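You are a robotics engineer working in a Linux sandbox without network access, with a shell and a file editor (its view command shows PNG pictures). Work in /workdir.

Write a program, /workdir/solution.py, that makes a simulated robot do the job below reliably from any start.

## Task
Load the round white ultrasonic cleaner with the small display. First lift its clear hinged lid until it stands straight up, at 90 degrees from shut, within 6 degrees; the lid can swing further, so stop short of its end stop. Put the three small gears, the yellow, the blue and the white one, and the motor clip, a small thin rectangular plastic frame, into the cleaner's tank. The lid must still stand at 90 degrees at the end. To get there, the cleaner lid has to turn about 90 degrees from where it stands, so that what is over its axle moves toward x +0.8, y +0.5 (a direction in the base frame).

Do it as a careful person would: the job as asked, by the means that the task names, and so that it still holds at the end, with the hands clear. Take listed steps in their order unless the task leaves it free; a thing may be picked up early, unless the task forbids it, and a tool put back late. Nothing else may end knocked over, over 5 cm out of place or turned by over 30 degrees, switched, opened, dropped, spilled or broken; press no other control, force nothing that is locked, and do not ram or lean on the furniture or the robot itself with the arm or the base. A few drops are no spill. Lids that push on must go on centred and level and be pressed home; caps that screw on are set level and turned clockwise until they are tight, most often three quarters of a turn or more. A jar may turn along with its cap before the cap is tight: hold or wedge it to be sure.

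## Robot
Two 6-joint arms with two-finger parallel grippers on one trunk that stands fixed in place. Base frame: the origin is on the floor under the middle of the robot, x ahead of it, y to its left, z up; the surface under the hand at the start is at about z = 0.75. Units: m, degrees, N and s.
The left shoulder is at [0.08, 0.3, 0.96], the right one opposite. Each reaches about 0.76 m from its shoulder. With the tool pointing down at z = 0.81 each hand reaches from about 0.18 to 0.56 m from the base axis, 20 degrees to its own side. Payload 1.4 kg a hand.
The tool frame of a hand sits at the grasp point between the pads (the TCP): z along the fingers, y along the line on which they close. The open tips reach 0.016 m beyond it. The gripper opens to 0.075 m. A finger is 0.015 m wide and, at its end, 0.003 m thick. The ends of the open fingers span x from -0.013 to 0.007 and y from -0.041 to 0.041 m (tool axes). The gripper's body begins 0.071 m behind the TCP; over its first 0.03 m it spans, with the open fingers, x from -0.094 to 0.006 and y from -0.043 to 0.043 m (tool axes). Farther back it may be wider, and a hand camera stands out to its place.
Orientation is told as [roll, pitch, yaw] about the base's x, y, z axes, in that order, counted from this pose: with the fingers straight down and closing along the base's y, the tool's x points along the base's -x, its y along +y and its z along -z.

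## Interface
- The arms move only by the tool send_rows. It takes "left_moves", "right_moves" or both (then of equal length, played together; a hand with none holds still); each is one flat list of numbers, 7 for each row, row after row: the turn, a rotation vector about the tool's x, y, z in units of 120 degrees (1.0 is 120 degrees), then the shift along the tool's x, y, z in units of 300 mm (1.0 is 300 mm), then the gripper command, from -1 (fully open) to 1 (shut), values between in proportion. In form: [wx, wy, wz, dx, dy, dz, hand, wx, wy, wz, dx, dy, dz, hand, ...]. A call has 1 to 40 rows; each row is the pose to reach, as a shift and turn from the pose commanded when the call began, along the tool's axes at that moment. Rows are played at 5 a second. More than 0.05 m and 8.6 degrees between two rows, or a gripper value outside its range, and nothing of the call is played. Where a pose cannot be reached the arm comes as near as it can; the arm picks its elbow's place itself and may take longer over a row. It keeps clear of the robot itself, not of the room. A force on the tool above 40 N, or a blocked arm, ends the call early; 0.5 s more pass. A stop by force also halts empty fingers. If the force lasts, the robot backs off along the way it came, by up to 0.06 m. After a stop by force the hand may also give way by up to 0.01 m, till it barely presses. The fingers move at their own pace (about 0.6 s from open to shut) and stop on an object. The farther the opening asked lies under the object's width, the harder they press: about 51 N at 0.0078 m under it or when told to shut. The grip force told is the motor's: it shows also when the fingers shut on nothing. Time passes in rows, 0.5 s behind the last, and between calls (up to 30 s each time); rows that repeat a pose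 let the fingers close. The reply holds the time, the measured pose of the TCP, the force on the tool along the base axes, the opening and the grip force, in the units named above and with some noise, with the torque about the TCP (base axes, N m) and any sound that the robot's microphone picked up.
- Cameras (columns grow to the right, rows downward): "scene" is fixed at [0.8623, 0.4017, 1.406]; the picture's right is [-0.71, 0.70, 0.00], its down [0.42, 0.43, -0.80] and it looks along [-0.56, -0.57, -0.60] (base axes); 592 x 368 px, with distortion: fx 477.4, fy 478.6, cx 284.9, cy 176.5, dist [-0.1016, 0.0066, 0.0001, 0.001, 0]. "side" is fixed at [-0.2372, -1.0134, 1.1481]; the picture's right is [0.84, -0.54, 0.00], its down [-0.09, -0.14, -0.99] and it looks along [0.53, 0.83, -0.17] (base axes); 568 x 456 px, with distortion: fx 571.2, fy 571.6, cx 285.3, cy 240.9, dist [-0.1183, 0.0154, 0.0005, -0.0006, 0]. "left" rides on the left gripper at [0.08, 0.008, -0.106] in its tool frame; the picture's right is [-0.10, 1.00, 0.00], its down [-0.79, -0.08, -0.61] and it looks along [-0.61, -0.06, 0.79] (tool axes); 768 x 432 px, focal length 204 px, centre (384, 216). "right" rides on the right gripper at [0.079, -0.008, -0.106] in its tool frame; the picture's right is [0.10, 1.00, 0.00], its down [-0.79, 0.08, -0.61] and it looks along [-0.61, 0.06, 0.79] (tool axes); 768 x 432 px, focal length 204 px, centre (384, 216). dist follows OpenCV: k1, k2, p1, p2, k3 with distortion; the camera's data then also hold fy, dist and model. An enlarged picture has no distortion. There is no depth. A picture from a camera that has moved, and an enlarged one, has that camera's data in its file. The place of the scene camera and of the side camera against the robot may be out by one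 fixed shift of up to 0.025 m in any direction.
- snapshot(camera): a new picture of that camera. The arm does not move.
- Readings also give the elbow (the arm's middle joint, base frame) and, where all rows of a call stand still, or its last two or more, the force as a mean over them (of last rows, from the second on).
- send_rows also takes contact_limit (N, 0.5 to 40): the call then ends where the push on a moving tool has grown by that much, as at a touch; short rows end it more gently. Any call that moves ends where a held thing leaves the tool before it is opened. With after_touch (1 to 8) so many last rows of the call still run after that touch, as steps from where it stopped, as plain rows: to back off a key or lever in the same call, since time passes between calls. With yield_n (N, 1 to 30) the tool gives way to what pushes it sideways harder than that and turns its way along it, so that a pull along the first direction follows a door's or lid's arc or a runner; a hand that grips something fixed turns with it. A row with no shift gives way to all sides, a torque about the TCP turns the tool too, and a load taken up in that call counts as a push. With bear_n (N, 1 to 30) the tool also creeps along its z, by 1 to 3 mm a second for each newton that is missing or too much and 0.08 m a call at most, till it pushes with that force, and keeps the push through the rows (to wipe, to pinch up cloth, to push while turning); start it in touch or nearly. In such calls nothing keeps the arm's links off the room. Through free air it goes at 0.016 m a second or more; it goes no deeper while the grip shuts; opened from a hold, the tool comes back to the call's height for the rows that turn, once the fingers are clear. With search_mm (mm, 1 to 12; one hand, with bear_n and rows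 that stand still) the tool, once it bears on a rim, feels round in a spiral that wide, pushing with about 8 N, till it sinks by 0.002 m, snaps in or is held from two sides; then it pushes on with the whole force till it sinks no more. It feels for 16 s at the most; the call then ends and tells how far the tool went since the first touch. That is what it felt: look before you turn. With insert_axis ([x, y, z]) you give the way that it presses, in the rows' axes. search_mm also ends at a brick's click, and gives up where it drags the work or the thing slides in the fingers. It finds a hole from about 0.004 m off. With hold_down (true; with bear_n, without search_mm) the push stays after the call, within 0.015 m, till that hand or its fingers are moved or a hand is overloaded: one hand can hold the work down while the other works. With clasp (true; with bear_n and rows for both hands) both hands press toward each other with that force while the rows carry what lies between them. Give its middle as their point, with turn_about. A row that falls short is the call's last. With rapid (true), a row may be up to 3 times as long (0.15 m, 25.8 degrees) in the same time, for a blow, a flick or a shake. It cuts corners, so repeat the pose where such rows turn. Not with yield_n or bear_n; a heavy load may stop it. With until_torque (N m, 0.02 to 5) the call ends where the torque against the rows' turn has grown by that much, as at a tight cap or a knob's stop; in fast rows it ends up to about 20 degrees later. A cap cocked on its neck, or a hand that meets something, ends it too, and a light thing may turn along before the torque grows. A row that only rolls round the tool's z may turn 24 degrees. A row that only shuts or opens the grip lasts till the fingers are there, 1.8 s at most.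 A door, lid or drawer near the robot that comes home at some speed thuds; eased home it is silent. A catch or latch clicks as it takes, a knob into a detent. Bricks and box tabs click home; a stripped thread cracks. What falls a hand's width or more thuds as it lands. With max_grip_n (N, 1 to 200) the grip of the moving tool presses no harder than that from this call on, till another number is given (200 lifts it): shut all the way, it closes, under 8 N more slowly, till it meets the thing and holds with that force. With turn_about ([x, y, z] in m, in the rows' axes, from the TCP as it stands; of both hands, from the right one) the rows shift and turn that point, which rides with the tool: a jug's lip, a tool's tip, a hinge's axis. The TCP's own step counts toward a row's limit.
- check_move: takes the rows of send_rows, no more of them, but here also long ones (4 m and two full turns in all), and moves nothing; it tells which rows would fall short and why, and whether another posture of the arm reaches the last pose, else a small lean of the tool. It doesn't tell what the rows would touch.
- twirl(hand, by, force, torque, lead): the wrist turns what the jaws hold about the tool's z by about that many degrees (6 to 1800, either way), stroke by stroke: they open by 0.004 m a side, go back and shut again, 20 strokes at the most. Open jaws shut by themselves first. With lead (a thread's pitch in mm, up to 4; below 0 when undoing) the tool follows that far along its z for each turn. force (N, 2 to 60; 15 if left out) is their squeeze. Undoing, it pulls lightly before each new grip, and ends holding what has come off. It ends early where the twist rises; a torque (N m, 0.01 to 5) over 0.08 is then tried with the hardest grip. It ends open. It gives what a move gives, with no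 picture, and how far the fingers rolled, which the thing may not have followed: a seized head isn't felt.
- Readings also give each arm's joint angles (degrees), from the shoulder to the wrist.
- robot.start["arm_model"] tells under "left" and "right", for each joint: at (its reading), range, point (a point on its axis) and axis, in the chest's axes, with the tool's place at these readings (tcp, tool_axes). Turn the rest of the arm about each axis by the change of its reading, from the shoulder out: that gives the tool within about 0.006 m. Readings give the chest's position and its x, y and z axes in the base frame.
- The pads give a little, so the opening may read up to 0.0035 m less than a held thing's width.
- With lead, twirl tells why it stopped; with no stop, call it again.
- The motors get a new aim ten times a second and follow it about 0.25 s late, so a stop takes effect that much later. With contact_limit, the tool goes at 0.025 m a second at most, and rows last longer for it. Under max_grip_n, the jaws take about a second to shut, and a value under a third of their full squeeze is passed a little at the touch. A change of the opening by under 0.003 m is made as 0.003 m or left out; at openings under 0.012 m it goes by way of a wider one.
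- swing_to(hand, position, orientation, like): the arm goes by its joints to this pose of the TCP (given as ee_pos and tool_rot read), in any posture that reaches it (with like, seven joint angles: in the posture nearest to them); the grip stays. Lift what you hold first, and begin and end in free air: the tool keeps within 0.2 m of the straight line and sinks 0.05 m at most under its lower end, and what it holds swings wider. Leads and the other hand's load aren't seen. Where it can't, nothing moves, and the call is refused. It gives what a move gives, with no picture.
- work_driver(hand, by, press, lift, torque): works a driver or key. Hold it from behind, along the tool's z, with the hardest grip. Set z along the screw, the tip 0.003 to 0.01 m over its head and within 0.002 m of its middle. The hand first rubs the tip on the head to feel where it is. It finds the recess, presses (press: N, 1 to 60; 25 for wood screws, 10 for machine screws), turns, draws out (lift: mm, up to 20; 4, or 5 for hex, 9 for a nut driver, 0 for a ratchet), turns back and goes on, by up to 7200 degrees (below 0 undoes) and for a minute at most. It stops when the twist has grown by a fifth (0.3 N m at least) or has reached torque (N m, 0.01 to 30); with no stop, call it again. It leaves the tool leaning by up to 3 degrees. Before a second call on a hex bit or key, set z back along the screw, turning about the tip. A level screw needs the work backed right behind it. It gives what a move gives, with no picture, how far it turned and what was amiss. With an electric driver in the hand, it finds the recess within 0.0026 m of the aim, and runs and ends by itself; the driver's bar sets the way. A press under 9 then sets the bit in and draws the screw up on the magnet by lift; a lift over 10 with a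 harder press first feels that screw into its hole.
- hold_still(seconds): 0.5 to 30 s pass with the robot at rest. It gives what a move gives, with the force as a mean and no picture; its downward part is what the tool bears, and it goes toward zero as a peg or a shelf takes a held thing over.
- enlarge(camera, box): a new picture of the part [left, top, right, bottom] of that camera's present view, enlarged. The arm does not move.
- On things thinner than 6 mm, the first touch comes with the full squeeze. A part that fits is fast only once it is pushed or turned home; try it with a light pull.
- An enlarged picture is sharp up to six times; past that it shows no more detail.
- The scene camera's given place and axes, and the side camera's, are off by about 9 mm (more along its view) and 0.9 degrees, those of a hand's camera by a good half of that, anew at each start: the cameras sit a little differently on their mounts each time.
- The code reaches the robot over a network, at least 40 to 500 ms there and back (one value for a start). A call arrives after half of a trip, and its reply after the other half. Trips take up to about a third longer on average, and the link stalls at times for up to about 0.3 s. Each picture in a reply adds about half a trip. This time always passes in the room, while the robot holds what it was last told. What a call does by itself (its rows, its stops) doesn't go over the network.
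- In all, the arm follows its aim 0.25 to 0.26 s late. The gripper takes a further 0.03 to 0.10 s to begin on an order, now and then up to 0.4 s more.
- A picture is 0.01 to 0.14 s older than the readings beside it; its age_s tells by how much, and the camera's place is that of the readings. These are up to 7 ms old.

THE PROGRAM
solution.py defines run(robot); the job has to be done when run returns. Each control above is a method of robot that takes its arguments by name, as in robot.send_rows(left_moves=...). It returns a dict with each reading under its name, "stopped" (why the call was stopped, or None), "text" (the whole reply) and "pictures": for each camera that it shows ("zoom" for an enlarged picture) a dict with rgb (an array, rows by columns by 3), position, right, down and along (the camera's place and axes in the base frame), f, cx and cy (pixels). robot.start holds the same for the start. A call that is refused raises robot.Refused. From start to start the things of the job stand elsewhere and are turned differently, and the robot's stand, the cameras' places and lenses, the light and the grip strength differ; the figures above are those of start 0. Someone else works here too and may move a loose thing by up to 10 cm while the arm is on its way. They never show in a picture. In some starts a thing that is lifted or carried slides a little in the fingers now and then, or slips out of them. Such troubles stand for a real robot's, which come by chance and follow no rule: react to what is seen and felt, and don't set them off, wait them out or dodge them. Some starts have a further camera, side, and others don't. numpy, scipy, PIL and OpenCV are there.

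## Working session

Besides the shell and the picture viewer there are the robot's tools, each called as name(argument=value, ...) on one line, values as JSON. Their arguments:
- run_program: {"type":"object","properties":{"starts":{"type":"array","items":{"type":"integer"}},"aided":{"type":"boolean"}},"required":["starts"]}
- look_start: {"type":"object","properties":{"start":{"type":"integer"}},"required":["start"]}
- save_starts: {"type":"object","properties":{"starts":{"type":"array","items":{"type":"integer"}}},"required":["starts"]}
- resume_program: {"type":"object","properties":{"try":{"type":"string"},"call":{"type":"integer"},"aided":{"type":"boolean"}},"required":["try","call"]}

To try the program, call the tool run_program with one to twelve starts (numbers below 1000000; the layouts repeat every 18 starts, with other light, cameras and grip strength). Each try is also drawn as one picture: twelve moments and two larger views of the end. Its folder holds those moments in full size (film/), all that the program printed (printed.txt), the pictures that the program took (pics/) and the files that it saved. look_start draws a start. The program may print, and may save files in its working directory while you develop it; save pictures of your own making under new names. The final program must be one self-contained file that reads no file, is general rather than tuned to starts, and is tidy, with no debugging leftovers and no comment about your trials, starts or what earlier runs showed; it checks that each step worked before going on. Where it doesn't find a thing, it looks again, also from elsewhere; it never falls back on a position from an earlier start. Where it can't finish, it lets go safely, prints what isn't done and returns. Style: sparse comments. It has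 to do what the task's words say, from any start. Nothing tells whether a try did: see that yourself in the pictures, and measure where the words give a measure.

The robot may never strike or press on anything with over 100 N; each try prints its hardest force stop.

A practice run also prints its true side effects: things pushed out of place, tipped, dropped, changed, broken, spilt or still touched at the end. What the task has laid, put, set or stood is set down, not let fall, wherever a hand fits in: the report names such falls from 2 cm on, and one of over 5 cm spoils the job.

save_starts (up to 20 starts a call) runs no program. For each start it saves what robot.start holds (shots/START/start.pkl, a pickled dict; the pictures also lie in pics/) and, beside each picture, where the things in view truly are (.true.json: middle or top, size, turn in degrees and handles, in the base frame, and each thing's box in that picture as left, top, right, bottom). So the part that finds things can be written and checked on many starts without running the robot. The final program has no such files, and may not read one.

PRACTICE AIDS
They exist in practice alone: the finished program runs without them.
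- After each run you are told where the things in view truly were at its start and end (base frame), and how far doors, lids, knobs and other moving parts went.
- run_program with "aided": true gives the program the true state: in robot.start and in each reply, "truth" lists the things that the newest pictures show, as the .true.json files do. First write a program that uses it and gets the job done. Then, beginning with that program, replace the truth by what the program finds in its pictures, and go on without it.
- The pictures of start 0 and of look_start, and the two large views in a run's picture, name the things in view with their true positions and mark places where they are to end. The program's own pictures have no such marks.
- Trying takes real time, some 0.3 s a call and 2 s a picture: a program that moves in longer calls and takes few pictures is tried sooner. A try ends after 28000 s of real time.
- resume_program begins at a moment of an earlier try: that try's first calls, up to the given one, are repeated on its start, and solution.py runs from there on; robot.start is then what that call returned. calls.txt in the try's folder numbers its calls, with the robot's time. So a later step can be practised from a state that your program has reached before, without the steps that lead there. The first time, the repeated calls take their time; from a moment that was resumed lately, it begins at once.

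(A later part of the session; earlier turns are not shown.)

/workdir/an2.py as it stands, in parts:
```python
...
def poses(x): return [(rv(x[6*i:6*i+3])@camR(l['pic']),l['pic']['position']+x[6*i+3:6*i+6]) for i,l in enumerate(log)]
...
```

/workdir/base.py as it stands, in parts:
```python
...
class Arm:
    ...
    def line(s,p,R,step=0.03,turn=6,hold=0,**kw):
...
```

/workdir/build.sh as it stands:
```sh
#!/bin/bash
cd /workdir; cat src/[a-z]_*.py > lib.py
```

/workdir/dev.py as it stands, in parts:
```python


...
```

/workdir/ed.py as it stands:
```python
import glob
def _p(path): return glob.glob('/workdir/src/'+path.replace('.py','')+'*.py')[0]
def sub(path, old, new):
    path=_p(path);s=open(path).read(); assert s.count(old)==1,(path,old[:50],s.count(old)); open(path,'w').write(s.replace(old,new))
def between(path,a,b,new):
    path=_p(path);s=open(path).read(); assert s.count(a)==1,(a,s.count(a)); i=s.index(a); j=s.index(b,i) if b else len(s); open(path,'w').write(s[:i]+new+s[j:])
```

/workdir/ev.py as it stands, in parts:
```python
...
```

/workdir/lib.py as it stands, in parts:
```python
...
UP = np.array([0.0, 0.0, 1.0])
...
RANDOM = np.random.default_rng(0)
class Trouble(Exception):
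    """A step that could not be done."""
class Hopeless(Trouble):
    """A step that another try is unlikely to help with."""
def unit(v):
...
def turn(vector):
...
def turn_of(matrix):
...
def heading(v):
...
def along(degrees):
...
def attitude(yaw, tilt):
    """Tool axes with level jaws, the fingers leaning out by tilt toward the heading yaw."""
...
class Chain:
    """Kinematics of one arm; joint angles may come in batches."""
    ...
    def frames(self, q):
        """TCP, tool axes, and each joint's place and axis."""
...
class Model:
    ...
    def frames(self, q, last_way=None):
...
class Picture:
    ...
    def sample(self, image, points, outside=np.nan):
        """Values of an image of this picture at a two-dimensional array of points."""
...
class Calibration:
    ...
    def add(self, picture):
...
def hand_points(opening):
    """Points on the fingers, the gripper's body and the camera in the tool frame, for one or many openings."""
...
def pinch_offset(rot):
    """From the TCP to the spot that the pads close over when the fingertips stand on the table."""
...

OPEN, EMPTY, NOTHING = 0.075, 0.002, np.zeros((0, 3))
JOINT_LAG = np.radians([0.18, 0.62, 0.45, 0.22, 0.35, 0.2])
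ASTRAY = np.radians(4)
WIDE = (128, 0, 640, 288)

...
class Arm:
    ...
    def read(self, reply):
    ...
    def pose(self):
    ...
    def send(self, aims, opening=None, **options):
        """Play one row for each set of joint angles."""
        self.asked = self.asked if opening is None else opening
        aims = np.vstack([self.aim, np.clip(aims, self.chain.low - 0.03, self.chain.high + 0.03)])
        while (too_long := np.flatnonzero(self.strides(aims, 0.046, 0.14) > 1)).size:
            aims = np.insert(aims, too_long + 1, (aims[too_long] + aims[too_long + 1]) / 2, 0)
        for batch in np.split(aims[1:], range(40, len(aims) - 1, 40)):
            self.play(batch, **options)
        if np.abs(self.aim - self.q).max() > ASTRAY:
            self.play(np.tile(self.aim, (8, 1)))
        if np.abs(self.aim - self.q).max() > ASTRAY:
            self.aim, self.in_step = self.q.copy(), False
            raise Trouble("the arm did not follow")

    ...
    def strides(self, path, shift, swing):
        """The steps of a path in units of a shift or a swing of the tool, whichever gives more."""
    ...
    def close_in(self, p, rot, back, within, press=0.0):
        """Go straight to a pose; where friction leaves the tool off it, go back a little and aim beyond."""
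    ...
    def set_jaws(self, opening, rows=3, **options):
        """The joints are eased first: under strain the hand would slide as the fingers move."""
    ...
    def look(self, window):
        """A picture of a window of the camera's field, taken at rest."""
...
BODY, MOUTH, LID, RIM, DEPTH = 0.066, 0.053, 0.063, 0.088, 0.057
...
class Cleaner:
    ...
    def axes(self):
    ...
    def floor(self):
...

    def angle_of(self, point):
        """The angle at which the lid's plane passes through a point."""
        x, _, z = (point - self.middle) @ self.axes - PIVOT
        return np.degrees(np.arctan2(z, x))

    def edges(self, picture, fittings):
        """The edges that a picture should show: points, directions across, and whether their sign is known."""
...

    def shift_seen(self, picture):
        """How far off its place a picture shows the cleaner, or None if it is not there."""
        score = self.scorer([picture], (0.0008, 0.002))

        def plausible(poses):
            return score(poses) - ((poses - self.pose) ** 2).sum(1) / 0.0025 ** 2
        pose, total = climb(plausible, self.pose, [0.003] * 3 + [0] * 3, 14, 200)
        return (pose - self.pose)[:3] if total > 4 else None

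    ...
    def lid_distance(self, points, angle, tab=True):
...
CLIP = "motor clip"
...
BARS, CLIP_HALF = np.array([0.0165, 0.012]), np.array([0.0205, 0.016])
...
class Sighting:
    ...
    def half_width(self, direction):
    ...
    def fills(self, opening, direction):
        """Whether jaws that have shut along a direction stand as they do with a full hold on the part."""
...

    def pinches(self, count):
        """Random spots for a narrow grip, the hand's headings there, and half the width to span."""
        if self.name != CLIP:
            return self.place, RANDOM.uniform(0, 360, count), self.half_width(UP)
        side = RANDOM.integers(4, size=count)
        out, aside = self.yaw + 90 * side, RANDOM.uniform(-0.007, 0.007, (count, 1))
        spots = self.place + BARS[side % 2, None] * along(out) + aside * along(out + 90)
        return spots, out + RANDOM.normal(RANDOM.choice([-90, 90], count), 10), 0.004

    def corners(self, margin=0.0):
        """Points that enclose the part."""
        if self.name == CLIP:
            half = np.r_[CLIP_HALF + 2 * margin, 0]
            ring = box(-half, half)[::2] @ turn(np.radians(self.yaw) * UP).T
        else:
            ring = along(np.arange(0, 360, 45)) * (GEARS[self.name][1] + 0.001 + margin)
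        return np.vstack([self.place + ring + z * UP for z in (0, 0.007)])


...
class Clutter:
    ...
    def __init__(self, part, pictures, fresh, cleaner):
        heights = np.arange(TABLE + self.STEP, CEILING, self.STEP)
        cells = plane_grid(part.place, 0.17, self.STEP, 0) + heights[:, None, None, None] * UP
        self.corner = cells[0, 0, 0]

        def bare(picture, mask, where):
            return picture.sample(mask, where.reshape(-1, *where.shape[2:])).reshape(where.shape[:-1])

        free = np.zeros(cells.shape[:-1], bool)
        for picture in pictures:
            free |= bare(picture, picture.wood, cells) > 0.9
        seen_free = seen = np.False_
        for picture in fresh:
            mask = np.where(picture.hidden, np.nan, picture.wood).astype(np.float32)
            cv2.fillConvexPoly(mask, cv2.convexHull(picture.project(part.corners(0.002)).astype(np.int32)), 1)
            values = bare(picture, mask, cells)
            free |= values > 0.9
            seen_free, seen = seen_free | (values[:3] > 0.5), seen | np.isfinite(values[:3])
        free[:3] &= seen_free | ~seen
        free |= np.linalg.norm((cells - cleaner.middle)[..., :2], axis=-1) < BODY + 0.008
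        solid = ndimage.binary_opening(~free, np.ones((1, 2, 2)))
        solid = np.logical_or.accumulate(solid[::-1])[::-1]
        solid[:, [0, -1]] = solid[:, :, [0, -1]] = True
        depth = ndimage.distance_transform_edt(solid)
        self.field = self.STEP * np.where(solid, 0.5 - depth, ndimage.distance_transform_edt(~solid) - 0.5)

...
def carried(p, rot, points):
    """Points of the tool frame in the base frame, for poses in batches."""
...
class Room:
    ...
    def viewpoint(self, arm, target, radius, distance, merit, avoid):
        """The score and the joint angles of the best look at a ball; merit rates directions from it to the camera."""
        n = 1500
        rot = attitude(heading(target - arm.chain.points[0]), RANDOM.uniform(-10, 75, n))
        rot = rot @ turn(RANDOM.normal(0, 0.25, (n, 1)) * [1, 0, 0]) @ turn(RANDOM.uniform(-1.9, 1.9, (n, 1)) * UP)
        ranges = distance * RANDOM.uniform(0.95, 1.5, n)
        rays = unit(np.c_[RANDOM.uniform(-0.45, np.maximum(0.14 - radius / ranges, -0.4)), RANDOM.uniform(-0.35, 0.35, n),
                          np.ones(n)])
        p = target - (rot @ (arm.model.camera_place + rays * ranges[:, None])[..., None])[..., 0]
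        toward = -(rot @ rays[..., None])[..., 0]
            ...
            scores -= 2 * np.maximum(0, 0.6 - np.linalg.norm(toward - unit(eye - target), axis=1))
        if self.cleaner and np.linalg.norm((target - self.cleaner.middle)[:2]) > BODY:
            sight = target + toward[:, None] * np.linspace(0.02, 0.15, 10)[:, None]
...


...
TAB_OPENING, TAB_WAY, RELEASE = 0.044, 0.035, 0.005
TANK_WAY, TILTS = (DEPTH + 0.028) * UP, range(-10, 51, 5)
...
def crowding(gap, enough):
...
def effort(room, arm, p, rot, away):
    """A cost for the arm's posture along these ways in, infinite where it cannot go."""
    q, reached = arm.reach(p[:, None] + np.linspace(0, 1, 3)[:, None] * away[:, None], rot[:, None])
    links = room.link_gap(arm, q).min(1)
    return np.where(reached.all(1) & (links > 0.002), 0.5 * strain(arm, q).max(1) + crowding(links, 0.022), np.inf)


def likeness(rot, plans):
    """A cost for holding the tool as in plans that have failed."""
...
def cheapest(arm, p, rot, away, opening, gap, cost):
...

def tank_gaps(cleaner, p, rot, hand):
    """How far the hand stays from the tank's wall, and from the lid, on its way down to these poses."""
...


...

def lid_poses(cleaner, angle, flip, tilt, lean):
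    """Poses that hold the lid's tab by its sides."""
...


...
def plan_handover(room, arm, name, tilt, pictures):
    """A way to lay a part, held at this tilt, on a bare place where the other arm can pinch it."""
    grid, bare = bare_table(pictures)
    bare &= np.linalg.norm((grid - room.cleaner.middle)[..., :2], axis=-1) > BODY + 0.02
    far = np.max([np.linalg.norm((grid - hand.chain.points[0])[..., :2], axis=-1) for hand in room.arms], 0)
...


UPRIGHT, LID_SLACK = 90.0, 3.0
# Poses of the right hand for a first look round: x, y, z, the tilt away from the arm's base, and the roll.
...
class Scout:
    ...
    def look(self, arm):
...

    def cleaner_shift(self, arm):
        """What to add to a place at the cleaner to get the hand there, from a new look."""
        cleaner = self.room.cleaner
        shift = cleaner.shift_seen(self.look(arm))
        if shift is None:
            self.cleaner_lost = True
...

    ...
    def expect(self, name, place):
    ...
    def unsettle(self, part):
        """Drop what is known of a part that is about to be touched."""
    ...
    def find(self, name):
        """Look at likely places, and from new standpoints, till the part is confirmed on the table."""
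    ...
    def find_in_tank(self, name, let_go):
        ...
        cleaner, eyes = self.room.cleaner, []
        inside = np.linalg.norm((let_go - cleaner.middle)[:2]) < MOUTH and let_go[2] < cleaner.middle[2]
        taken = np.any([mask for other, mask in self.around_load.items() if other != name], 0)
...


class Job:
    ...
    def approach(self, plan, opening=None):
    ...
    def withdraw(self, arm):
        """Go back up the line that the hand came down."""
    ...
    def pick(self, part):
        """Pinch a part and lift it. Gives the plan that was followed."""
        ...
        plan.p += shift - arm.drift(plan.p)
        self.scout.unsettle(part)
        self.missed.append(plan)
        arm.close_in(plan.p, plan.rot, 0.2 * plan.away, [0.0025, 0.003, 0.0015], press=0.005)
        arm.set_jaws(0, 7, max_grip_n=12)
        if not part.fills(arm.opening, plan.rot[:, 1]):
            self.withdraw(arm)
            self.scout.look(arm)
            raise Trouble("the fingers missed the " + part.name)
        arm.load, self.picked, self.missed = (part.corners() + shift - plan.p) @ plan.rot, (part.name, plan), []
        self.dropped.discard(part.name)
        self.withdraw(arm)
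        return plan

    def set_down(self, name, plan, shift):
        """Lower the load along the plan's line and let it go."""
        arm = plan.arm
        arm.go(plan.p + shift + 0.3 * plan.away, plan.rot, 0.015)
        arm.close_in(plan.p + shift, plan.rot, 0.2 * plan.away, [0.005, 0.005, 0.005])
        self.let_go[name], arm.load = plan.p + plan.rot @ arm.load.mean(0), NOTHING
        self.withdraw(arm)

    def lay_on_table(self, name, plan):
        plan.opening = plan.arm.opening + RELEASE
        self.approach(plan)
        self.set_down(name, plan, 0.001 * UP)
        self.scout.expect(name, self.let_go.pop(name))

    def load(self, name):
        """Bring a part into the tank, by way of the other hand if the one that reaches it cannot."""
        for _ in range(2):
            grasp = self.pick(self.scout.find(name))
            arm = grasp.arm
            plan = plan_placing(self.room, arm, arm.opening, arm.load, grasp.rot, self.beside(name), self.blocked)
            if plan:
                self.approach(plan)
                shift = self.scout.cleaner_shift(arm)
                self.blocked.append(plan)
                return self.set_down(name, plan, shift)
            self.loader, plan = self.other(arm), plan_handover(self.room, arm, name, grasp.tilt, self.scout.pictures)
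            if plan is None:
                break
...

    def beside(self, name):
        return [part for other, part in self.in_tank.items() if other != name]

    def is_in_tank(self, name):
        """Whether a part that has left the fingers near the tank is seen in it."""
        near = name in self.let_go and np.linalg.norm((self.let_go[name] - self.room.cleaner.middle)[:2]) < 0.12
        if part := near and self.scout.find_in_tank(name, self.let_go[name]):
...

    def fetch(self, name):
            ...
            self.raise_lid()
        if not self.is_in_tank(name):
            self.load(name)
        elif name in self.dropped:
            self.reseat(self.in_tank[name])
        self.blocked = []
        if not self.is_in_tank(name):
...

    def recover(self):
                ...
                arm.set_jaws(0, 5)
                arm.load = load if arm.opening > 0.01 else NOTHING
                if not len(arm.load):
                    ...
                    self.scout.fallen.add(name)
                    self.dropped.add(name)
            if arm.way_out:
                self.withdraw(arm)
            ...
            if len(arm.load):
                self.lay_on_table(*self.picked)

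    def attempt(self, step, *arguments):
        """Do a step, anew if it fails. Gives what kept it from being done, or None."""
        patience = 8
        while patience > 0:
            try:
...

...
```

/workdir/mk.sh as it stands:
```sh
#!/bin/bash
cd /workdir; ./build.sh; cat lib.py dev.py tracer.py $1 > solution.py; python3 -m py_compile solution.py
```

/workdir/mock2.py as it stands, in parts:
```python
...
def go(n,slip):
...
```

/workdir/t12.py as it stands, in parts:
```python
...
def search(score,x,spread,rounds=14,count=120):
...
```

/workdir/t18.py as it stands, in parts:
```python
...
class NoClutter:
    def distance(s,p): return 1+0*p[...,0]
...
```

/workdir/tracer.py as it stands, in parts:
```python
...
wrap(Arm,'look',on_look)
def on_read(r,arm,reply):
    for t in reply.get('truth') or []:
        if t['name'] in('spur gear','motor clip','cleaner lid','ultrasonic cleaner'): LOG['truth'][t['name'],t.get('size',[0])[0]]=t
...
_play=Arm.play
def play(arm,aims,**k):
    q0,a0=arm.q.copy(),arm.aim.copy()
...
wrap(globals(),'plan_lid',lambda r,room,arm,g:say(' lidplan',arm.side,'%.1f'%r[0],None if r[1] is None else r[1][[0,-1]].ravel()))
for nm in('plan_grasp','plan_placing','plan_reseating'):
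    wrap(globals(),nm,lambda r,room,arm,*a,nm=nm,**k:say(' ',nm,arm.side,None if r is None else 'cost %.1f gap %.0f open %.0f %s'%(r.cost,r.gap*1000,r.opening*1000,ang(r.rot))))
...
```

```bash
cd /workdir; ./mk.sh; cp -r src src_017; cat > an16.py <<'E'
import sys,glob,pickle,numpy as np
from lib import *
st=pickle.load(open(glob.glob('shots/0/start.pkl')[0],'rb'))
ch={s:Chain(st['arm_model'][s],np.array(st['chest position']),np.array(st['chest axes'])) for s in('left','right')}
rows=[]
for d in sorted(glob.glob('runs/01[3-7]_*')):
    try: L=pickle.load(open(d+'/log.pkl','rb'))
    except Exception as e: continue
    for m in L.get('moves',[]):
        side,who,q0,a0,aims,q=m[:6]
        p,r,_,_=ch[side].frames(np.array([aims[-1],q]))
        rows.append((np.linalg.norm(p[0]-p[1])*1000,np.degrees(np.linalg.norm(turn_of(r[0]@r[1].T))),np.degrees(np.abs(aims[-1]-q).max()),d,who,len(aims),np.degrees(q)))
    del L
a=np.array([r[:3] for r in rows])
print(len(a));print(np.percentile(a,[50,90,95,99],axis=0))
for r in rows:
    if (r[0]>18 or r[1]>3.5 or r[2]>4) and r[5]<40: print('%.0f %.1f %.1f'%r[:3],r[3][5:],r[4][:40],r[5],np.round(r[6]))
E
python3 an16.py | head -90
```

```text
2653
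[[ 4.44430729  0.65589363  0.72522757]
 [11.14459208  1.23554988  1.52755931]
 [15.98299197  1.87828938  2.00697274]
 [36.05741092  5.63381589  3.83165207]]
27 3.8 1.8 014_start36 send<follow<go 7 [ 35.  57.  59.  43.  70. -88.]
30 4.5 1.7 014_start36 send<follow<go 6 [ 35.  56.  60.  41.  70. -88.]
30 4.7 1.9 014_start36 send<follow<go 7 [ 36.  59.  53.  50. 102.  91.]
32 5.1 2.4 014_start36 send<follow<go 6 [ 36.  58.  56.  48. 102.  91.]
32 4.9 2.4 014_start36 send<follow<go 6 [ 36.  56.  58.  47. 102.  91.]
35 5.2 2.3 014_start36 send<follow<go 7 [ 36.  56.  60.  46. 102.  91.]
38 5.9 2.2 014_start36 send<follow<go 7 [ 36.  55.  61.  44. 102.  91.]
28 4.3 1.6 014_start36 send<follow<go 7 [ 36.  58.  54.  47.  75. -82.]
29 4.0 1.6 014_start36 send<follow<go 6 [ 36.  57.  57.  46.  75. -83.]
30 4.3 2.0 014_start36 send<follow<go 6 [ 36.  56.  59.  44.  75. -83.]
31 4.7 2.2 014_start36 send<follow<go 6 [ 36.  55.  61.  43.  75. -83.]
36 5.7 2.3 014_start36 send<follow<go 7 [ 36.  55.  62.  41.  75. -83.]
26 3.3 1.7 014_start36 send<follow<go 7 [ 39.  59.  54.  48. 112.  88.]
27 3.8 1.8 014_start36 send<follow<go 6 [ 38.  58.  56.  46. 113.  88.]
29 4.3 1.9 014_start36 send<follow<go 6 [ 38.  57.  59.  44. 113.  88.]
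30 4.3 1.9 014_start36 send<follow<go 6 [ 38.  56.  60.  43. 112.  88.]
32 4.7 1.8 014_start36 send<follow<go 6 [ 38.  56.  61.  42. 112.  88.]
35 5.0 1.9 014_start36 send<follow<go 7 [ 36.  60.  51.  50. 102.  88.]
36 5.7 2.6 014_start36 send<follow<go 7 [ 36.  58.  54.  47. 102.  88.]
38 5.7 2.4 014_start36 send<follow<go 7 [ 36.  57.  56.  46. 102.  88.]
38 5.4 2.4 014_start36 send<follow<go 7 [ 36.  56.  58.  46. 101.  88.]
20 3.5 1.9 014_start36 send<follow<go 5 [ 36.  55.  59.  48. 102.  88.]
40 5.8 2.7 014_start36 send<follow<go 7 [ 36.  55.  61.  44. 102.  88.]
25 4.0 1.6 014_start36 send<follow<go 5 [ 36.  55.  60.  47. 102.  88.]
28 4.4 1.6 014_start36 send<follow<go 7 [ 33.  58.  56.  45.  62. -82.]
27 3.8 2.0 014_start36 send<follow<go 6 [ 33.  57.  58.  44.  62. -82.]
31 4.6 2.0 014_start36 send<follow<go 6 [ 33.  56.  60.  42.  62. -81.]
32 4.7 2.3 014_start36 send<follow<go 6 [ 33.  55.  62.  41.  62. -82.]
34 5.2 2.0 014_start36 send<follow<go 7 [ 33.  55.  63.  40.  62. -82.]
33 4.5 1.9 014_start36 send<follow<go 7 [ 36.  59.  52.  49. 103.  88.]
35 5.0 2.2 014_start36 send<follow<go 7 [ 36.  58.  55.  46. 103.  88.]
36 5.1 2.6 014_start36 send<follow<go 7 [ 36.  57.  58.  45. 103.  88.]
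23 4.0 2.1 014_start36 send<follow<go 5 [ 36.  56.  58.  47. 102.  88.]
39 6.1 2.7 014_start36 send<follow<go 7 [ 36.  56.  60.  43. 103.  88.]
41 6.0 2.5 014_start36 send<follow<go 7 [ 36.  55.  61.  42. 103.  88.]
26 4.5 2.5 014_start36 send<follow<go 6 [ 36.  55.  62.  44. 103.  88.]
28 3.6 2.0 014_start36 send<follow<go 7 [ 36.  59.  52.  49.  79. -84.]
33 5.1 1.9 014_start36 send<follow<go 6 [ 36.  58.  54.  47.  79. -84.]
33 4.9 2.1 014_start36 send<follow<go 6 [ 36.  57.  57.  45.  79. -84.]
34 4.9 2.4 014_start36 send<follow<go 7 [ 36.  56.  59.  44.  79. -84.]
23 4.1 2.1 014_start36 send<follow<go 5 [ 36.  56.  59.  46.  79. -84.]
40 6.5 3.1 014_start36 send<follow<go 7 [ 36.  56.  60.  42.  79. -84.]
32 4.4 2.2 014_start36 send<follow<go 7 [ 35.  60.  49.  52.  73. -87.]
32 4.4 2.0 014_start36 send<follow<go 6 [ 35.  59.  53.  51.  73. -87.]
34 5.4 2.3 014_start36 send<follow<go 6 [ 35.  58.  55.  48.  73. -87.]
36 5.3 2.1 014_start36 send<follow<go 7 [ 35.  57.  57.  47.  73. -87.]
36 5.4 2.3 014_start36 send<follow<go 7 [ 35.  56.  59.  46.  73. -87.]
22 3.2 1.8 014_start36 send<follow<go 5 [ 35.  56.  59.  49.  73. -87.]
4 0.6 5.4 014_start36 send<follow<travel 36 [27. 53. 22. 77. 81. 97.]
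4 0.6 5.4 014_start36 send<follow<travel 8 [27. 53. 22. 77. 81. 97.]
20 2.8 1.2 014_start44 send<follow<go 7 [ 40.  52.  69.  42. 105.  66.]
67 1.5 8.8 014_start44 send<follow<go 8 [ 1. 61. 53. 55. 92. -1.]
65 4.2 26.5 014_start46 send<follow<travel 14 [ 38.  38.  72.  60.  81. -54.]
24 3.1 1.5 014_start49 send<follow<go 6 [ 45.  59.  54.  47. 108.  76.]
34 5.3 2.0 014_start51 send<follow<go 7 [ 43.  50.  70.  46.  73. -92.]
148 61.4 47.7 014_start51 send<follow<travel 25 [ 32.  31.  82.  65.  80. -48.]
28 4.4 2.0 014_start53 send<follow<go 7 [ 35.  46.  78.  41. 101.  77.]
31 5.2 2.1 014_start53 send<follow<go 6 [ 35.  45.  79.  40. 101.  77.]
33 5.5 2.3 014_start53 send<follow<go 7 [ 35.  45.  81.  38. 101.  77.]
35 5.8 2.5 014_start53 send<follow<go 7 [ 35.  44.  82.  37. 101.  77.]
18 3.6 2.5 014_start53 send<follow<go 5 [ 35.  43.  82.  40. 101.  77.]
38 6.6 3.0 014_start53 send<follow<go 7 [ 35.  43.  84.  36. 101.  77.]
27 5.5 3.9 014_start53 send<follow<go 6 [ 34.  43.  84.  37. 101.  77.]
25 3.8 1.7 014_start53 send<follow<go 7 [35. 44. 82. 36. 99. 74.]
27 4.2 1.8 014_start53 send<follow<go 6 [35. 44. 83. 35. 99. 74.]
28 4.6 2.2 014_start53 send<follow<go 6 [35. 43. 85. 33. 99. 74.]
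30 5.2 2.6 014_start53 send<follow<go 6 [35. 42. 86. 32. 99. 74.]
34 5.8 2.6 014_start53 send<follow<go 7 [35. 42. 87. 31. 99. 74.]
30 4.7 2.1 014_start53 send<follow<go 7 [ 35.  44.  80.  39. 102.  81.]
31 4.9 2.4 014_start53 send<follow<go 6 [ 35.  44.  82.  38. 102.  81.]
33 5.3 2.5 014_start53 send<follow<go 6 [ 35.  43.  83.  37. 102.  81.]
35 5.8 2.7 014_start53 send<follow<go 7 [ 35.  42.  85.  35. 102.  81.]
26 4.7 2.5 014_start53 send<follow<go 5 [ 35.  42.  84.  37. 102.  81.]
40 6.9 3.1 014_start53 send<follow<go 7 [ 35.  42.  86.  33. 102.  81.]
20 3.9 2.5 014_start53 send<follow<go 6 [ 35.  41.  86.  36. 102.  80.]
30 4.3 2.2 014_start53 send<follow<go 7 [ 35.  44.  80.  38. 101.  76.]
32 5.1 2.5 014_start53 send<follow<go 6 [ 35.  43.  82.  36. 101.  76.]
34 5.6 2.6 014_start53 send<follow<go 7 [ 35.  43.  84.  35. 101.  76.]
21 4.2 2.9 014_start53 send<follow<go 5 [ 35.  42.  84.  37. 101.  76.]
37 5.9 2.5 014_start53 send<follow<go 7 [ 35.  42.  85.  34. 101.  76.]
39 6.3 2.9 014_start53 send<follow<go 7 [ 35.  42.  86.  32. 101.  76.]
27 4.7 2.3 014_start53 send<follow<go 6 [ 35.  41.  86.  35. 101.  76.]
89 35.1 41.6 014_start53 send<follow<travel 14 [22. 42. 66. 57. 94. 45.]
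21 2.9 1.5 014_start53 send<follow<go 5 [ 32.  47.  78.  44.  62. -97.]
23 3.4 1.5 014_start53 send<follow<go 5 [ 32.  47.  79.  43.  62. -97.]Exception ignored on flushing sys.stdout:
BrokenPipeError: [Errno 32] Broken pipe
```

```bash
cd /workdir; python3 an16.py | grep -v "014_start36 send<follow<go\|014_start53 send<follow<go" | cut -c1-110 | head -70
```

```text
2653
[[ 4.44430729  0.65589363  0.72522757]
 [11.14459208  1.23554988  1.52755931]
 [15.98299197  1.87828938  2.00697274]
 [36.05741092  5.63381589  3.83165207]]
4 0.6 5.4 014_start36 send<follow<travel 36 [27. 53. 22. 77. 81. 97.]
4 0.6 5.4 014_start36 send<follow<travel 8 [27. 53. 22. 77. 81. 97.]
20 2.8 1.2 014_start44 send<follow<go 7 [ 40.  52.  69.  42. 105.  66.]
67 1.5 8.8 014_start44 send<follow<go 8 [ 1. 61. 53. 55. 92. -1.]
65 4.2 26.5 014_start46 send<follow<travel 14 [ 38.  38.  72.  60.  81. -54.]
24 3.1 1.5 014_start49 send<follow<go 6 [ 45.  59.  54.  47. 108.  76.]
34 5.3 2.0 014_start51 send<follow<go 7 [ 43.  50.  70.  46.  73. -92.]
148 61.4 47.7 014_start51 send<follow<travel 25 [ 32.  31.  82.  65.  80. -48.]
89 35.1 41.6 014_start53 send<follow<travel 14 [22. 42. 66. 57. 94. 45.]
18 0.5 2.0 017_start56 send<follow<go 7 [ 47.  59.  68.  28. 141.  68.]
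18 0.9 2.4 017_start56 send<follow<go 6 [ 47.  59.  66.  29. 140.  67.]
19 2.2 1.4 017_start56 send<follow<go 5 [ 46.  56.  73.  16. 130.  43.]
20 2.3 1.5 017_start56 send<follow<go 6 [ 46.  56.  74.  15. 130.  43.]
20 3.1 1.9 017_start56 send<follow<go 8 [ 29.  47.  70.  51.  64. -54.]
51 8.6 3.6 017_start56 send<follow<go 9 [ 29.  48.  72.  43.  64. -54.]
35 7.3 4.6 017_start56 send<follow<go 6 [ 29.  47.  73.  45.  64. -54.]
34 7.3 4.5 017_start56 send<follow<go 8 [ 29.  47.  73.  45.  64. -54.]
26 6.9 5.5 017_start56 send<follow<go 6 [ 29.  48.  60.  69.  64. -54.]
26 6.8 5.5 017_start56 send<follow<go 8 [ 29.  48.  60.  69.  64. -54.]
23 3.6 1.8 017_start56 send<follow<go 8 [ 29.  48.  68.  51.  63. -50.]
54 9.7 4.4 017_start56 send<follow<go 9 [ 28.  49.  70.  43.  63. -50.]
54 9.7 4.4 017_start56 send<follow<go 8 [ 28.  49.  70.  43.  63. -50.]
42 9.4 5.6 017_start56 send<follow<go 7 [ 29.  51.  59.  70.  63. -51.]
42 9.4 5.6 017_start56 send<follow<go 8 [ 29.  51.  59.  70.  63. -51.]
4 0.8 4.2 017_start56 send<follow<travel 12 [ 41.  57.  24.  81.  86. -10.]
4 0.9 4.1 017_start56 send<follow<travel 8 [ 41.  57.  24.  81.  86. -10.]
168 73.0 57.8 017_start57 send<follow<travel 19 [ 27.  24.  98.  43.  90. -24.]
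19 2.3 1.0 017_start61 send<follow<go 5 [ 48.  58.  67.  19. 128.  53.]
26 1.5 3.1 017_start68 send<follow<go 7 [19. 49. 66. 59. 84. 49.]
53 2.9 6.4 017_start68 send<follow<go 10 [19. 49. 67. 57. 83. 49.]
53 3.0 6.4 017_start68 send<follow<go 8 [19. 49. 67. 57. 83. 49.]
39 1.4 6.4 017_start68 send<follow<go 6 [20. 50. 63. 62. 86. 48.]
39 1.4 6.5 017_start68 send<follow<go 8 [20. 50. 63. 62. 86. 48.]
19 1.9 2.2 017_start68 send<follow<go 5 [20. 50. 57. 67. 86. 48.]
18 4.7 5.7 017_start68 send<follow<travel 6 [ 8. 58. 32. 79. 89. 86.]
20 5.2 5.7 017_start68 send<follow<travel 8 [ 8. 58. 31. 79. 89. 86.]
6 0.7 5.0 017_start68 send<follow<travel 9 [ 23.  64.  31.  51. 104.  96.]
6 0.7 4.9 017_start68 send<follow<travel 8 [ 23.  64.  31.  51. 104.  96.]
```

```bash
cd /workdir; cat > /tmp/e.py <<'E'
from ed import *
sub('d_arm','ASTRAY = np.radians(4)\n','')
between('d_arm','        if np.abs(self.aim - self.q).max() > ASTRAY:\n            self.play','    def play(','''        if self.astray():
            self.play(np.tile(self.aim, (8, 1)))
        if self.astray():
            self.in_step = False
            raise Trouble("the arm did not follow")

    def astray(self):
        return np.abs(self.aim - self.q).max() > 0.2 or self.strides(np.array([self.aim, self.q]), 0.028, 0.08)[0] > 1

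''')
sub('d_arm','OPEN, EMPTY, NOTHING = 0.075, 0.002,','OPEN, EMPTY, NOTHING = 0.075, 0.0025,')
sub('e_cleaner','''    def shift_seen(self, picture):''','''    def in_view(self, picture):
        points = self.middle + np.vstack([edge[0] for edge in self.edges(picture, True)]) @ self.axes.T
        return np.isfinite(picture.sample(picture.shade, points[None])).sum() > 50

    def shift_seen(self, picture):''')
between('i_job','    def cleaner_shift(self, arm):','        if shift is None:','''    def cleaner_shift(self, arm):
        """What to add to a place at the cleaner to get the hand there, from a new look if that shows its body."""
        cleaner, picture = self.room.cleaner, self.look(arm)
        shift = cleaner.shift_seen(picture) if cleaner.in_view(picture) else np.zeros(3)
''')
between('f_parts','    def pinches(self, count):','    def corners(','''    def pinches(self, yaw, side, aside):
        """Spots for a narrow grip at these headings of the hand, how far askew it is there, and half the width to span."""
        if self.name != CLIP:
            return self.place, 0, self.half_width(UP)
        quarters = np.round((yaw - self.yaw) / 90).astype(int)
        bar, out = self.yaw + 90 * quarters, np.sign(side) * BARS[(quarters + 1) % 2]
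        return self.place + out[:, None] * along(bar + 90) + aside[:, None] * along(bar), yaw - bar, 0.004

''')
sub('h_plans','np.linspace(0, 1, 3)[:, None] * away','np.linspace(0, 1, 5)[:, None] * away')
between('h_plans','def tank_gaps(','def lid_poses(','''def tank_gaps(cleaner, p, rot, opening):
    """How far the hand stays from the tank's wall, and from the lid, on its way down to these poses."""
    hand, gaps = carried(p, rot, hand_points(opening)), []
    for share in (0, 0.3, 0.6, 1):
        points = hand + share * TANK_WAY
        points[..., 2] = np.maximum(points[..., 2], cleaner.floor[2] + 0.015)
        gaps.append([cleaner.distance(points, lid=False).min(1), cleaner.lid_distance(points, cleaner.angle).min(1)])
    return np.min(gaps, 0)


def plan_in_tank(room, arm, rate, ranges, failed):
    """Search the poses in the tank that rate makes of a heading, a tilt, a lean and further values in ranges."""
    radial = heading(room.cleaner.middle - arm.chain.points[0])
    low, high = np.array([(radial - 120, radial + 120), (-5, 55), *ranges]).T
    tried = RANDOM.uniform(low, high, (3000, len(low)))
    for spread in (0.1, 0.06, 0.035, 0.02, 0):
        yaw, tilt, lean, *values = tried.T
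        rot = attitude(yaw, tilt) @ turn(lean[:, None] * [1, 0, 0])
        p, opening, gap, cost = rate(rot, yaw, *values)
        away, cost = TANK_WAY + 0 * p, cost + likeness(rot, failed)
        best, rest = np.split(np.argsort(cost), [400])
        cost[best] += effort(room, arm, p[best], rot[best], away[best])
        cost[rest] = np.inf
        tried = np.repeat(tried[np.argsort(cost)[:40]], 20, 0)
        tried = np.clip(tried + spread * (high - low) * RANDOM.normal(size=tried.shape), low, high)
    return cheapest(arm, p, rot, away, opening + 0 * gap, gap, np.where(gap > 0.001, cost, np.inf))


def plan_placing(room, arm, held, taken, failed):
    """A way to set the load, picked up with the tool's axes at held, on the tank's floor beside the parts taken."""
    cleaner, opening, load = room.cleaner, arm.opening + RELEASE, arm.load
    hand, centre = hand_points(opening), load.mean(0)
    size = np.linalg.norm(load - centre, axis=1).mean()

    def rate(rot, _, x, y, drop):
        spot = cleaner.floor + np.c_[x, y, 0 * x] @ cleaner.axes.T
        height = np.maximum(drop - (hand @ rot[:, 2].T).min(0), 0.001 - (load @ rot[:, 2].T).min(0))
        p = spot - (rot @ centre) * [1, 1, 0] + height[:, None] * UP
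        gap, lid_gap = tank_gaps(cleaner, p, rot, opening)
        spread = np.linalg.norm((carried(p, rot, load) - cleaner.floor)[..., :2], axis=-1).max(1)
        fall, slant = height + rot[:, 2] @ centre, np.arccos(np.clip(rot[:, 2] @ held[2], -1, 1))
        cost = slant + (fall / 0.016) ** 2 + (fall / 0.016) ** 6 - 10 * np.hypot(x, y) + crowding(MOUTH - spread, 0.01)
        cost += crowding(gap, 0.014) + crowding(lid_gap, 0.025) + 5 * (np.minimum(gap, lid_gap) < 0.003)
        for other in taken:
            apart = (spot - other.place) * [1, 1, 0]
            overlap = size + other.half_width(unit(apart)) + 0.002 - np.linalg.norm(apart, axis=1)
            cost += 0.006 / size ** 2 * np.maximum(0, overlap)
        return p, opening, np.minimum(gap, lid_gap), cost
    return plan_in_tank(room, arm, rate, [(-0.4, 0.4), (-0.036, 0.036), (-0.036, 0.036), (0.003, 0.014)], failed)


def plan_taking_out(room, arm, part, others, failed):
    """A way to pinch a part that lies in the tank; the fingers may graze the wall."""
    def rate(rot, yaw, side, aside, drop, spare):
        spot, askew, half = part.pinches(yaw, side, aside)
        opening = 2 * (half + spare)
        height = drop + opening / 2 * np.abs(rot[:, 2, 1])
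        p = spot - pinch_offset(rot) + height[:, None] * UP
        gap, lid_gap = tank_gaps(room.cleaner, p, rot, opening)
        cost = (height / 0.004) ** 2 + (askew / 20) ** 2 + 1 + rot[:, 2, 2] + crowding(spare, 0.006)
        cost += crowding(gap + 0.002, 0.007) + crowding(lid_gap, 0.02)
        for other in others:
            for way in (-1, 1):
                cost += np.linalg.norm(spot + way * opening[:, None] / 2 * rot[:, :, 1] - other.place, axis=1) < 0.012
        return p, opening, np.minimum(gap + 0.004, lid_gap - 0.004), cost
    return plan_in_tank(room, arm, rate, [(-0.25, 0.25), (-1, 1), (-0.007, 0.007), (0, 0.004), (0.002, 0.005)], failed)


''')
sub('h_plans','(links > 0.002)','(links > 0.005)')
between('i_job','        self.scout.unsettle(part)\n        self.missed.append(plan)','    def beside(self, name):','''        self.scout.unsettle(part)
        self.missed.append(plan)
        self.pinch(plan)
        if not part.fills(arm.opening, plan.rot[:, 1]):
            self.withdraw(arm)
            self.scout.look(arm)
            raise Trouble("the fingers missed the " + part.name)
        self.missed = []
        return self.lift(part, plan, shift)

    def take_out(self, part):
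        """Pinch a part that has slipped into the tank and lift it out. Gives the plan that was followed."""
        plans = [plan_taking_out(self.room, arm, part, self.beside(part.name), self.blocked) for arm in self.arms]
        plan = min(filter(None, plans), key=lambda plan: plan.cost + (plan.arm.view is None), default=None)
        if plan is None:
            raise Hopeless("it has slipped into the tank, out of the fingers' reach")
        self.approach(plan, plan.opening)
        shift = self.scout.cleaner_shift(plan.arm)
        plan.p += shift
        self.blocked.append(plan)
        self.lower(plan)
        self.pinch(plan)
        if plan.arm.opening < EMPTY:
            raise Trouble("it has slipped into the tank, and the fingers get no hold on it there")
        self.blocked.pop()
        return self.lift(part, plan, shift)

    def lower(self, plan):
        """Go most of the way down a plan's line."""
        goal = plan.p + 0.3 * plan.away
        plan.arm.go(goal, plan.rot, 0.015)
        if np.linalg.norm(plan.arm.pose()[0] - goal) > 0.012:
            raise Trouble("something is in the hand's way")

    def pinch(self, plan):
        plan.arm.close_in(plan.p, plan.rot, 0.2 * plan.away, [0.0025, 0.003, 0.0015], press=0.005)
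        plan.arm.set_jaws(0, 7, max_grip_n=12)

    def lift(self, part, plan, shift):
        plan.arm.load, self.picked = (part.corners() + shift - plan.p) @ plan.rot, (part.name, plan)
        self.withdraw(plan.arm)
        return plan

    def set_down(self, name, plan):
        """Lower the load along the plan's line and let it go."""
        arm = plan.arm
        self.lower(plan)
        arm.close_in(plan.p, plan.rot, 0.2 * plan.away, [0.005, 0.005, 0.005])
        self.let_go[name], arm.load = plan.p + plan.rot @ arm.load.mean(0), NOTHING
        self.dropped.discard(name)
        self.withdraw(arm)

    def lay_aside(self, name, plan):
        """Set the load down as it was picked up, there or elsewhere."""
        plan.opening, plan.p = plan.arm.opening + RELEASE, plan.p + 0.001 * UP
        self.approach(plan)
        self.set_down(name, plan)
        if self.room.cleaner.distance(plan.p + 0.02 * UP) > 0 and not self.room.cleaner.encloses(plan.p):
            self.scout.expect(name, self.let_go.pop(name))

    def load(self, name, fallen_in):
        """Bring a part into the tank, by way of the other hand if the one that reaches it cannot."""
        for _ in range(2):
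            grasp = self.take_out(self.in_tank[name]) if fallen_in else self.pick(self.scout.find(name))
            arm = grasp.arm
            plan = plan_placing(self.room, arm, grasp.rot, self.beside(name), self.blocked)
            if plan:
                self.approach(plan)
                plan.p += self.scout.cleaner_shift(arm)
                self.blocked.append(plan)
                return self.set_down(name, plan)
            if fallen_in:
                return self.lay_aside(name, grasp)
            self.loader, plan = self.other(arm), plan_handover(self.room, arm, name, grasp.tilt, self.scout.pictures)
            if plan is None:
                break
            self.lay_aside(name, plan)
        raise Trouble("the tank is out of reach")

''')
sub('i_job','if self.room.cleaner.distance(plan.p + 0.02 * UP) > 0 and not self.room.cleaner.encloses(plan.p):','if self.room.cleaner.off_centre(plan.p) > BODY:')
sub('e_cleaner','''    def angle_of(self, point):''','''    def off_centre(self, points):
        return np.linalg.norm((points - self.middle)[..., :2], axis=-1)

    def angle_of(self, point):''')
sub('g_room','np.linalg.norm((cells - cleaner.middle)[..., :2], axis=-1) < BODY','cleaner.off_centre(cells) < BODY')
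sub('g_room','np.linalg.norm((target - self.cleaner.middle)[:2]) > BODY','self.cleaner.off_centre(target) > BODY')
sub('h_plans','np.linalg.norm((grid - room.cleaner.middle)[..., :2], axis=-1) > BODY','room.cleaner.off_centre(grid) > BODY')
sub('h_plans','spread = np.linalg.norm((carried(p, rot, load) - cleaner.floor)[..., :2], axis=-1).max(1)','spread = cleaner.off_centre(carried(p, rot, load)).max(1)')
sub('i_job','np.linalg.norm((let_go - cleaner.middle)[:2]) < MOUTH','cleaner.off_centre(let_go) < MOUTH')
sub('i_job','np.linalg.norm((self.let_go[name] - self.room.cleaner.middle)[:2]) < 0.12','self.room.cleaner.off_centre(self.let_go[name]) < 0.12')
between('i_job','        if not self.is_in_tank(name):\n            self.load(name)','        self.blocked = []','''        inside = self.is_in_tank(name)
        if name in self.dropped or not inside:
            self.load(name, inside)
''')
sub('i_job','arm.load = load if arm.opening > 0.01 else NOTHING','arm.load = load if arm.opening > EMPTY else NOTHING')
sub('i_job','''                    self.dropped.add(name)
''','''                    if arm.pose()[0][2] > self.room.cleaner.floor[2] + 0.025:
                        self.dropped.add(name)
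''')
sub('i_job','self.lay_on_table(*self.picked)','self.lay_aside(*self.picked)')
sub('i_job','''        patience = 8
        while patience > 0:''','''        patience, deadline = 8, self.clock() + STEP_TIME
        while patience > 0 and self.clock() < deadline:''')
sub('i_job','''    def attempt(self, step''','''    def clock(self):
        return max(arm.reply["clock"] for arm in self.arms)

    def attempt(self, step''')
sub('i_job','UPRIGHT, LID_SLACK = 90.0, 3.0','UPRIGHT, LID_SLACK, STEP_TIME = 90.0, 3.0, 450')
E
python3 /tmp/e.py; sed -i "s/'plan_reseating'/'plan_taking_out'/" tracer.py; python3 - <<'E'
s=open('/workdir/tracer.py').read()
s=s.replace("def on_read(r,arm,reply):\n","class TimeUp(Exception): pass\ndef on_read(r,arm,reply):\n    if reply['clock']>1300: raise TimeUp()\n")
open('/workdir/tracer.py','w').write(s)
E
./mk.sh; grep -n "plan_placing\|plan_reseating\|set_down\|lay_on_table" mock2.py t18.py t33.py t3[45].py ev.py an1*.py | head -20; cat mock2.py | head -80
```

```text
t18.py:24:            pl=plan_placing(room,a,2*part.half_width(g.rot[:,1]),load,g.rot,taken);t2=time.time()
an15.py:13:        if 'close_in<set_down<load' not in T[line] or side!='right': continue
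"""Stand-in with stubbed vision and a toy gripper: catches plain errors in the job's logic."""
import sys,os
from mock import *
from an7 import things
NM={.018:'yellow gear',.015:'blue gear',.016:'white gear',.032:CLIP}
class Toy(Mock):
    def __init__(s,n,slip=0):
        super().__init__(n);T=things(n);s.slip=slip;s.cmd={}
        s.parts={NM[k[1]]:[np.r_[t['centre'][:2],TABLE],t['yaw']+90] for k,t in T.items() if k[0] in('spur gear','motor clip')}
        l=T['cleaner lid',0];piv=np.array(l['pivot']);u=unit((np.array(l['handles'][0])-piv)*[1,1,0])
        s.c=Cleaner(piv+.069*u,0.);s.c.pose[5]=np.radians(heading(u));s.held=None;s.n=0
    def swing_to(s,hand,position,orientation,like=None):
        R=Rotation.from_euler('xyz',orientation,degrees=True).as_matrix()@DOWNWARD
        s.q[hand]=s.ch[hand].solve(np.array(position),R,s.q[hand])[0];s.cmd[hand]=s.q[hand];return s.state()
    def send_rows(s,**k):
        h='left' if 'left_moves' in k else 'right';real=s.q[h].copy();s.q[h]=s.cmd.get(h,real);s.trail=[];super().send_rows(**k);s.cmd[h]=s.q[h]
        for q in s.trail: real=np.clip(real,q-JOINT_LAG,q+JOINT_LAG)
        s.q[h]=real
        p,R=s.job.arms[h=='left'].model.frames(s.q[h])[:2];tip=p+R@[0,0,.012];stop=None
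        if s.w[h]>.005 and s.held:
            if s.held!='lid':
                inside=np.linalg.norm((tip-s.c.middle)[:2])<.05;z=.781 if inside else TABLE
                print('mock: set',s.held,'inside',inside,'drop %.0f'%((tip[2]-z)*1000));s.parts[s.held][0]=np.r_[tip[:2],z]
            s.held=None
        if s.w[h]<.005:
            if not s.held:
                if np.linalg.norm(tip-(lambda o,A:o+A@TAB_GRIP)(*s.c.lid_frame(s.c.angle)))<.012:s.held='lid'
                for n,(at,_) in s.parts.items():
                    if np.linalg.norm(tip-at)<.012:s.held=n;s.n=0
            if s.held=='lid':
                l=(tip-s.c.middle)@s.c.axes-PIVOT;s.c.angle=np.degrees(np.arctan2(l[2],l[0]))
            elif s.held:
                s.n+=1
                if s.slip and s.n==2:
                    s.slip-=1;s.parts[s.held][0]=np.r_[tip[:2]+.02,TABLE];print('mock: slip',s.held);s.held=None;stop='the held thing left the tool'
            s.w[h]={None:0,'lid':.025,CLIP:.031,'yellow gear':.0165}.get(s.held,.015)
        return dict(s.state(),stopped=stop)
    def enlarge(s,camera,box):
        r=super().enlarge(camera,box);r['pictures']['zoom']['rgb'][:]=[160,130,80];return r
def go(n,slip):
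    toy=Toy(n,slip);G={'__name__':'sol'};src=open('solution.py').read();a=src.index('import pickle, types, time') if 'import pickle, types, time' in src else len(src)
    exec(compile(src[:a],'solution.py','exec'),G);S=G['Sighting']
    def sees(p,at):
        uv=p.project(at);return 0<uv[0]<768 and 0<uv[1]<432
    G['glimpses']=lambda p,c,h:[S(k,at.copy(),.9,y) for k,(at,y) in toy.parts.items() if k!=toy.held and sees(p,at) and at[2]<.76 and np.abs(at-c)[:2].max()<h]
    G['locate']=lambda p,k,c,h:S(k,toy.parts[k][0].copy(),1.,toy.parts[k][1]) if np.linalg.norm(toy.parts[k][0]-c)<h+.006 and k!=toy.held else S(k,c,.1)
    def covering(p,floor):
        g=plane_grid(floor,.05,.0005,floor[2]);return g,np.any([np.linalg.norm(g-at,axis=-1)<.009 for at,_ in toy.parts.values()],0)
    G['covering']=covering
    G['band_spots']=lambda pics:[toy.c.middle-.012*UP];G['find_fingertips']=lambda p:[]
    C=G['Cleaner']
    def fit(c,*a,**k):c.pose=toy.c.pose.copy();return 50
    C.fit=fit;C.shift_seen=lambda c,p:np.zeros(3);C.lid_scores=lambda c,p,s:20*np.exp(-(LID_ANGLES-toy.c.angle)**2/9)
    oi=G['Job'].__init__
    def init(j,r):oi(j,r);toy.job=j
    G['Job'].__init__=init
    exec(compile('\n'*src[:a].count('\n')+src[a:],'solution.py','exec'),G);os.chdir('/tmp');G['run'](toy);os.chdir('/workdir');print(n,'lid',round(toy.c.angle,1))
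if __name__=='__main__':
    for n in sys.argv[1:]: go(int(n.split(':')[0]),int((n+':0').split(':')[1]))
```

```bash
cd /workdir; cat t18.py; grep -h "go set_down" runs/01[34]_*/trace.txt | awk '{print}' | python3 -c "
import sys,re,numpy as np
v=[np.linalg.norm([float(x) for x in re.search(r'miss \[(.*?)\]',l).group(1).split()]) for l in sys.stdin]
print(np.sort(np.round(v,1)))"
```

```text
import sys,types
from an7 import *
import time
np.set_printoptions(precision=3,suppress=True,linewidth=220)
NM={.018:'yellow gear',.015:'blue gear',.016:'white gear',.032:CLIP}
class NoClutter:
    def distance(s,p): return 1+0*p[...,0]
def angles(R): return 'y%.0f t%.0f l%.0f'%(heading(np.cross(R[:,1],UP)),np.degrees(np.arctan2(-R[2,0]*-1*-1,-R[2,2]))*1,np.degrees(np.arcsin(R[2,1])))
for n in map(int,sys.argv[1:]):
    s=pickle.load(open(f'shots/{n}/start.pkl','rb'));T=things(n);rb=types.SimpleNamespace(start=s)
    arms=[Arm(rb,'right'),Arm(rb,'left')];room=Room(arms)
    l=T['cleaner lid',0];piv=np.array(l['pivot']);u=unit((np.array(l['handles'][0])-piv)*[1,1,0])
    c=Cleaner(piv+.069*u,0.);c.pose[5]=np.radians(heading(u));room.cleaner=c
    cost,steps=0,np.zeros((1,4))
    print(n,end=' ')
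    c.angle=90.;taken=[]
    for key,th in sorted(T.items(),key=lambda kv:[.018,.015,.016,.032].index(kv[0][1]) if kv[0][1] in NM else 9):
        if key[0] not in('spur gear','motor clip'):continue
        part=Sighting(NM[key[1]],np.r_[th['centre'][:2],TABLE],1,th['yaw']+90)
        for a in arms:
            t=time.time();g=plan_grasp(room,a,part,NoClutter())
            if g is None: continue
            t1=time.time();load=(part.corners()-g.p)@g.rot
            pl=plan_placing(room,a,2*part.half_width(g.rot[:,1]),load,g.rot,taken);t2=time.time()
            print('  ',part.name[:5],a.side[0],'grasp %.1f gap %3.0f'%(g.cost,g.gap*1000),angles(g.rot),'| place',None if pl is None else 'link %.0f %.1fs fall %.0f %.1f gap %3.0f lid %3.0f %s'%(1e3*room.link_gap(a,a.reach(pl.p+np.linspace(0,1,9)[:,None]*pl.away,pl.rot)[0]).min(),t2-t1,1e3*((pl.p+pl.rot@load.mean(0))[2]-.0035-c.floor[2]),pl.cost,pl.gap*1000,1e3*min(c.lid_distance(carried(pl.p+k*pl.away,pl.rot,hand_points(pl.opening)),90.).min() for k in (0,.3,.6,1)),angles(pl.rot)))
            if g.cost<3 and pl: taken.append(Sighting(part.name,pl.p+pl.rot@load.mean(0),0));break
[ 0.9  1.   1.1  1.1  1.1  1.1  1.2  1.2  1.2  1.2  1.3  1.3  1.4  1.4
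  1.4  1.4  1.4  1.5  1.6  1.6  1.6  1.6  1.6  1.6  1.7  1.7  1.7  1.7
  1.7  1.7  1.8  1.8  1.8  1.8  1.9  1.9  2.1  2.1  2.1  2.1  2.1  2.1
  2.2  2.2  2.3  2.4  2.4  2.5  2.6  2.7  2.7  2.7  2.8  2.9  2.9  3.4
  3.5  4.5  5.   5.2  5.6  6.3  8.9 11. ]
```

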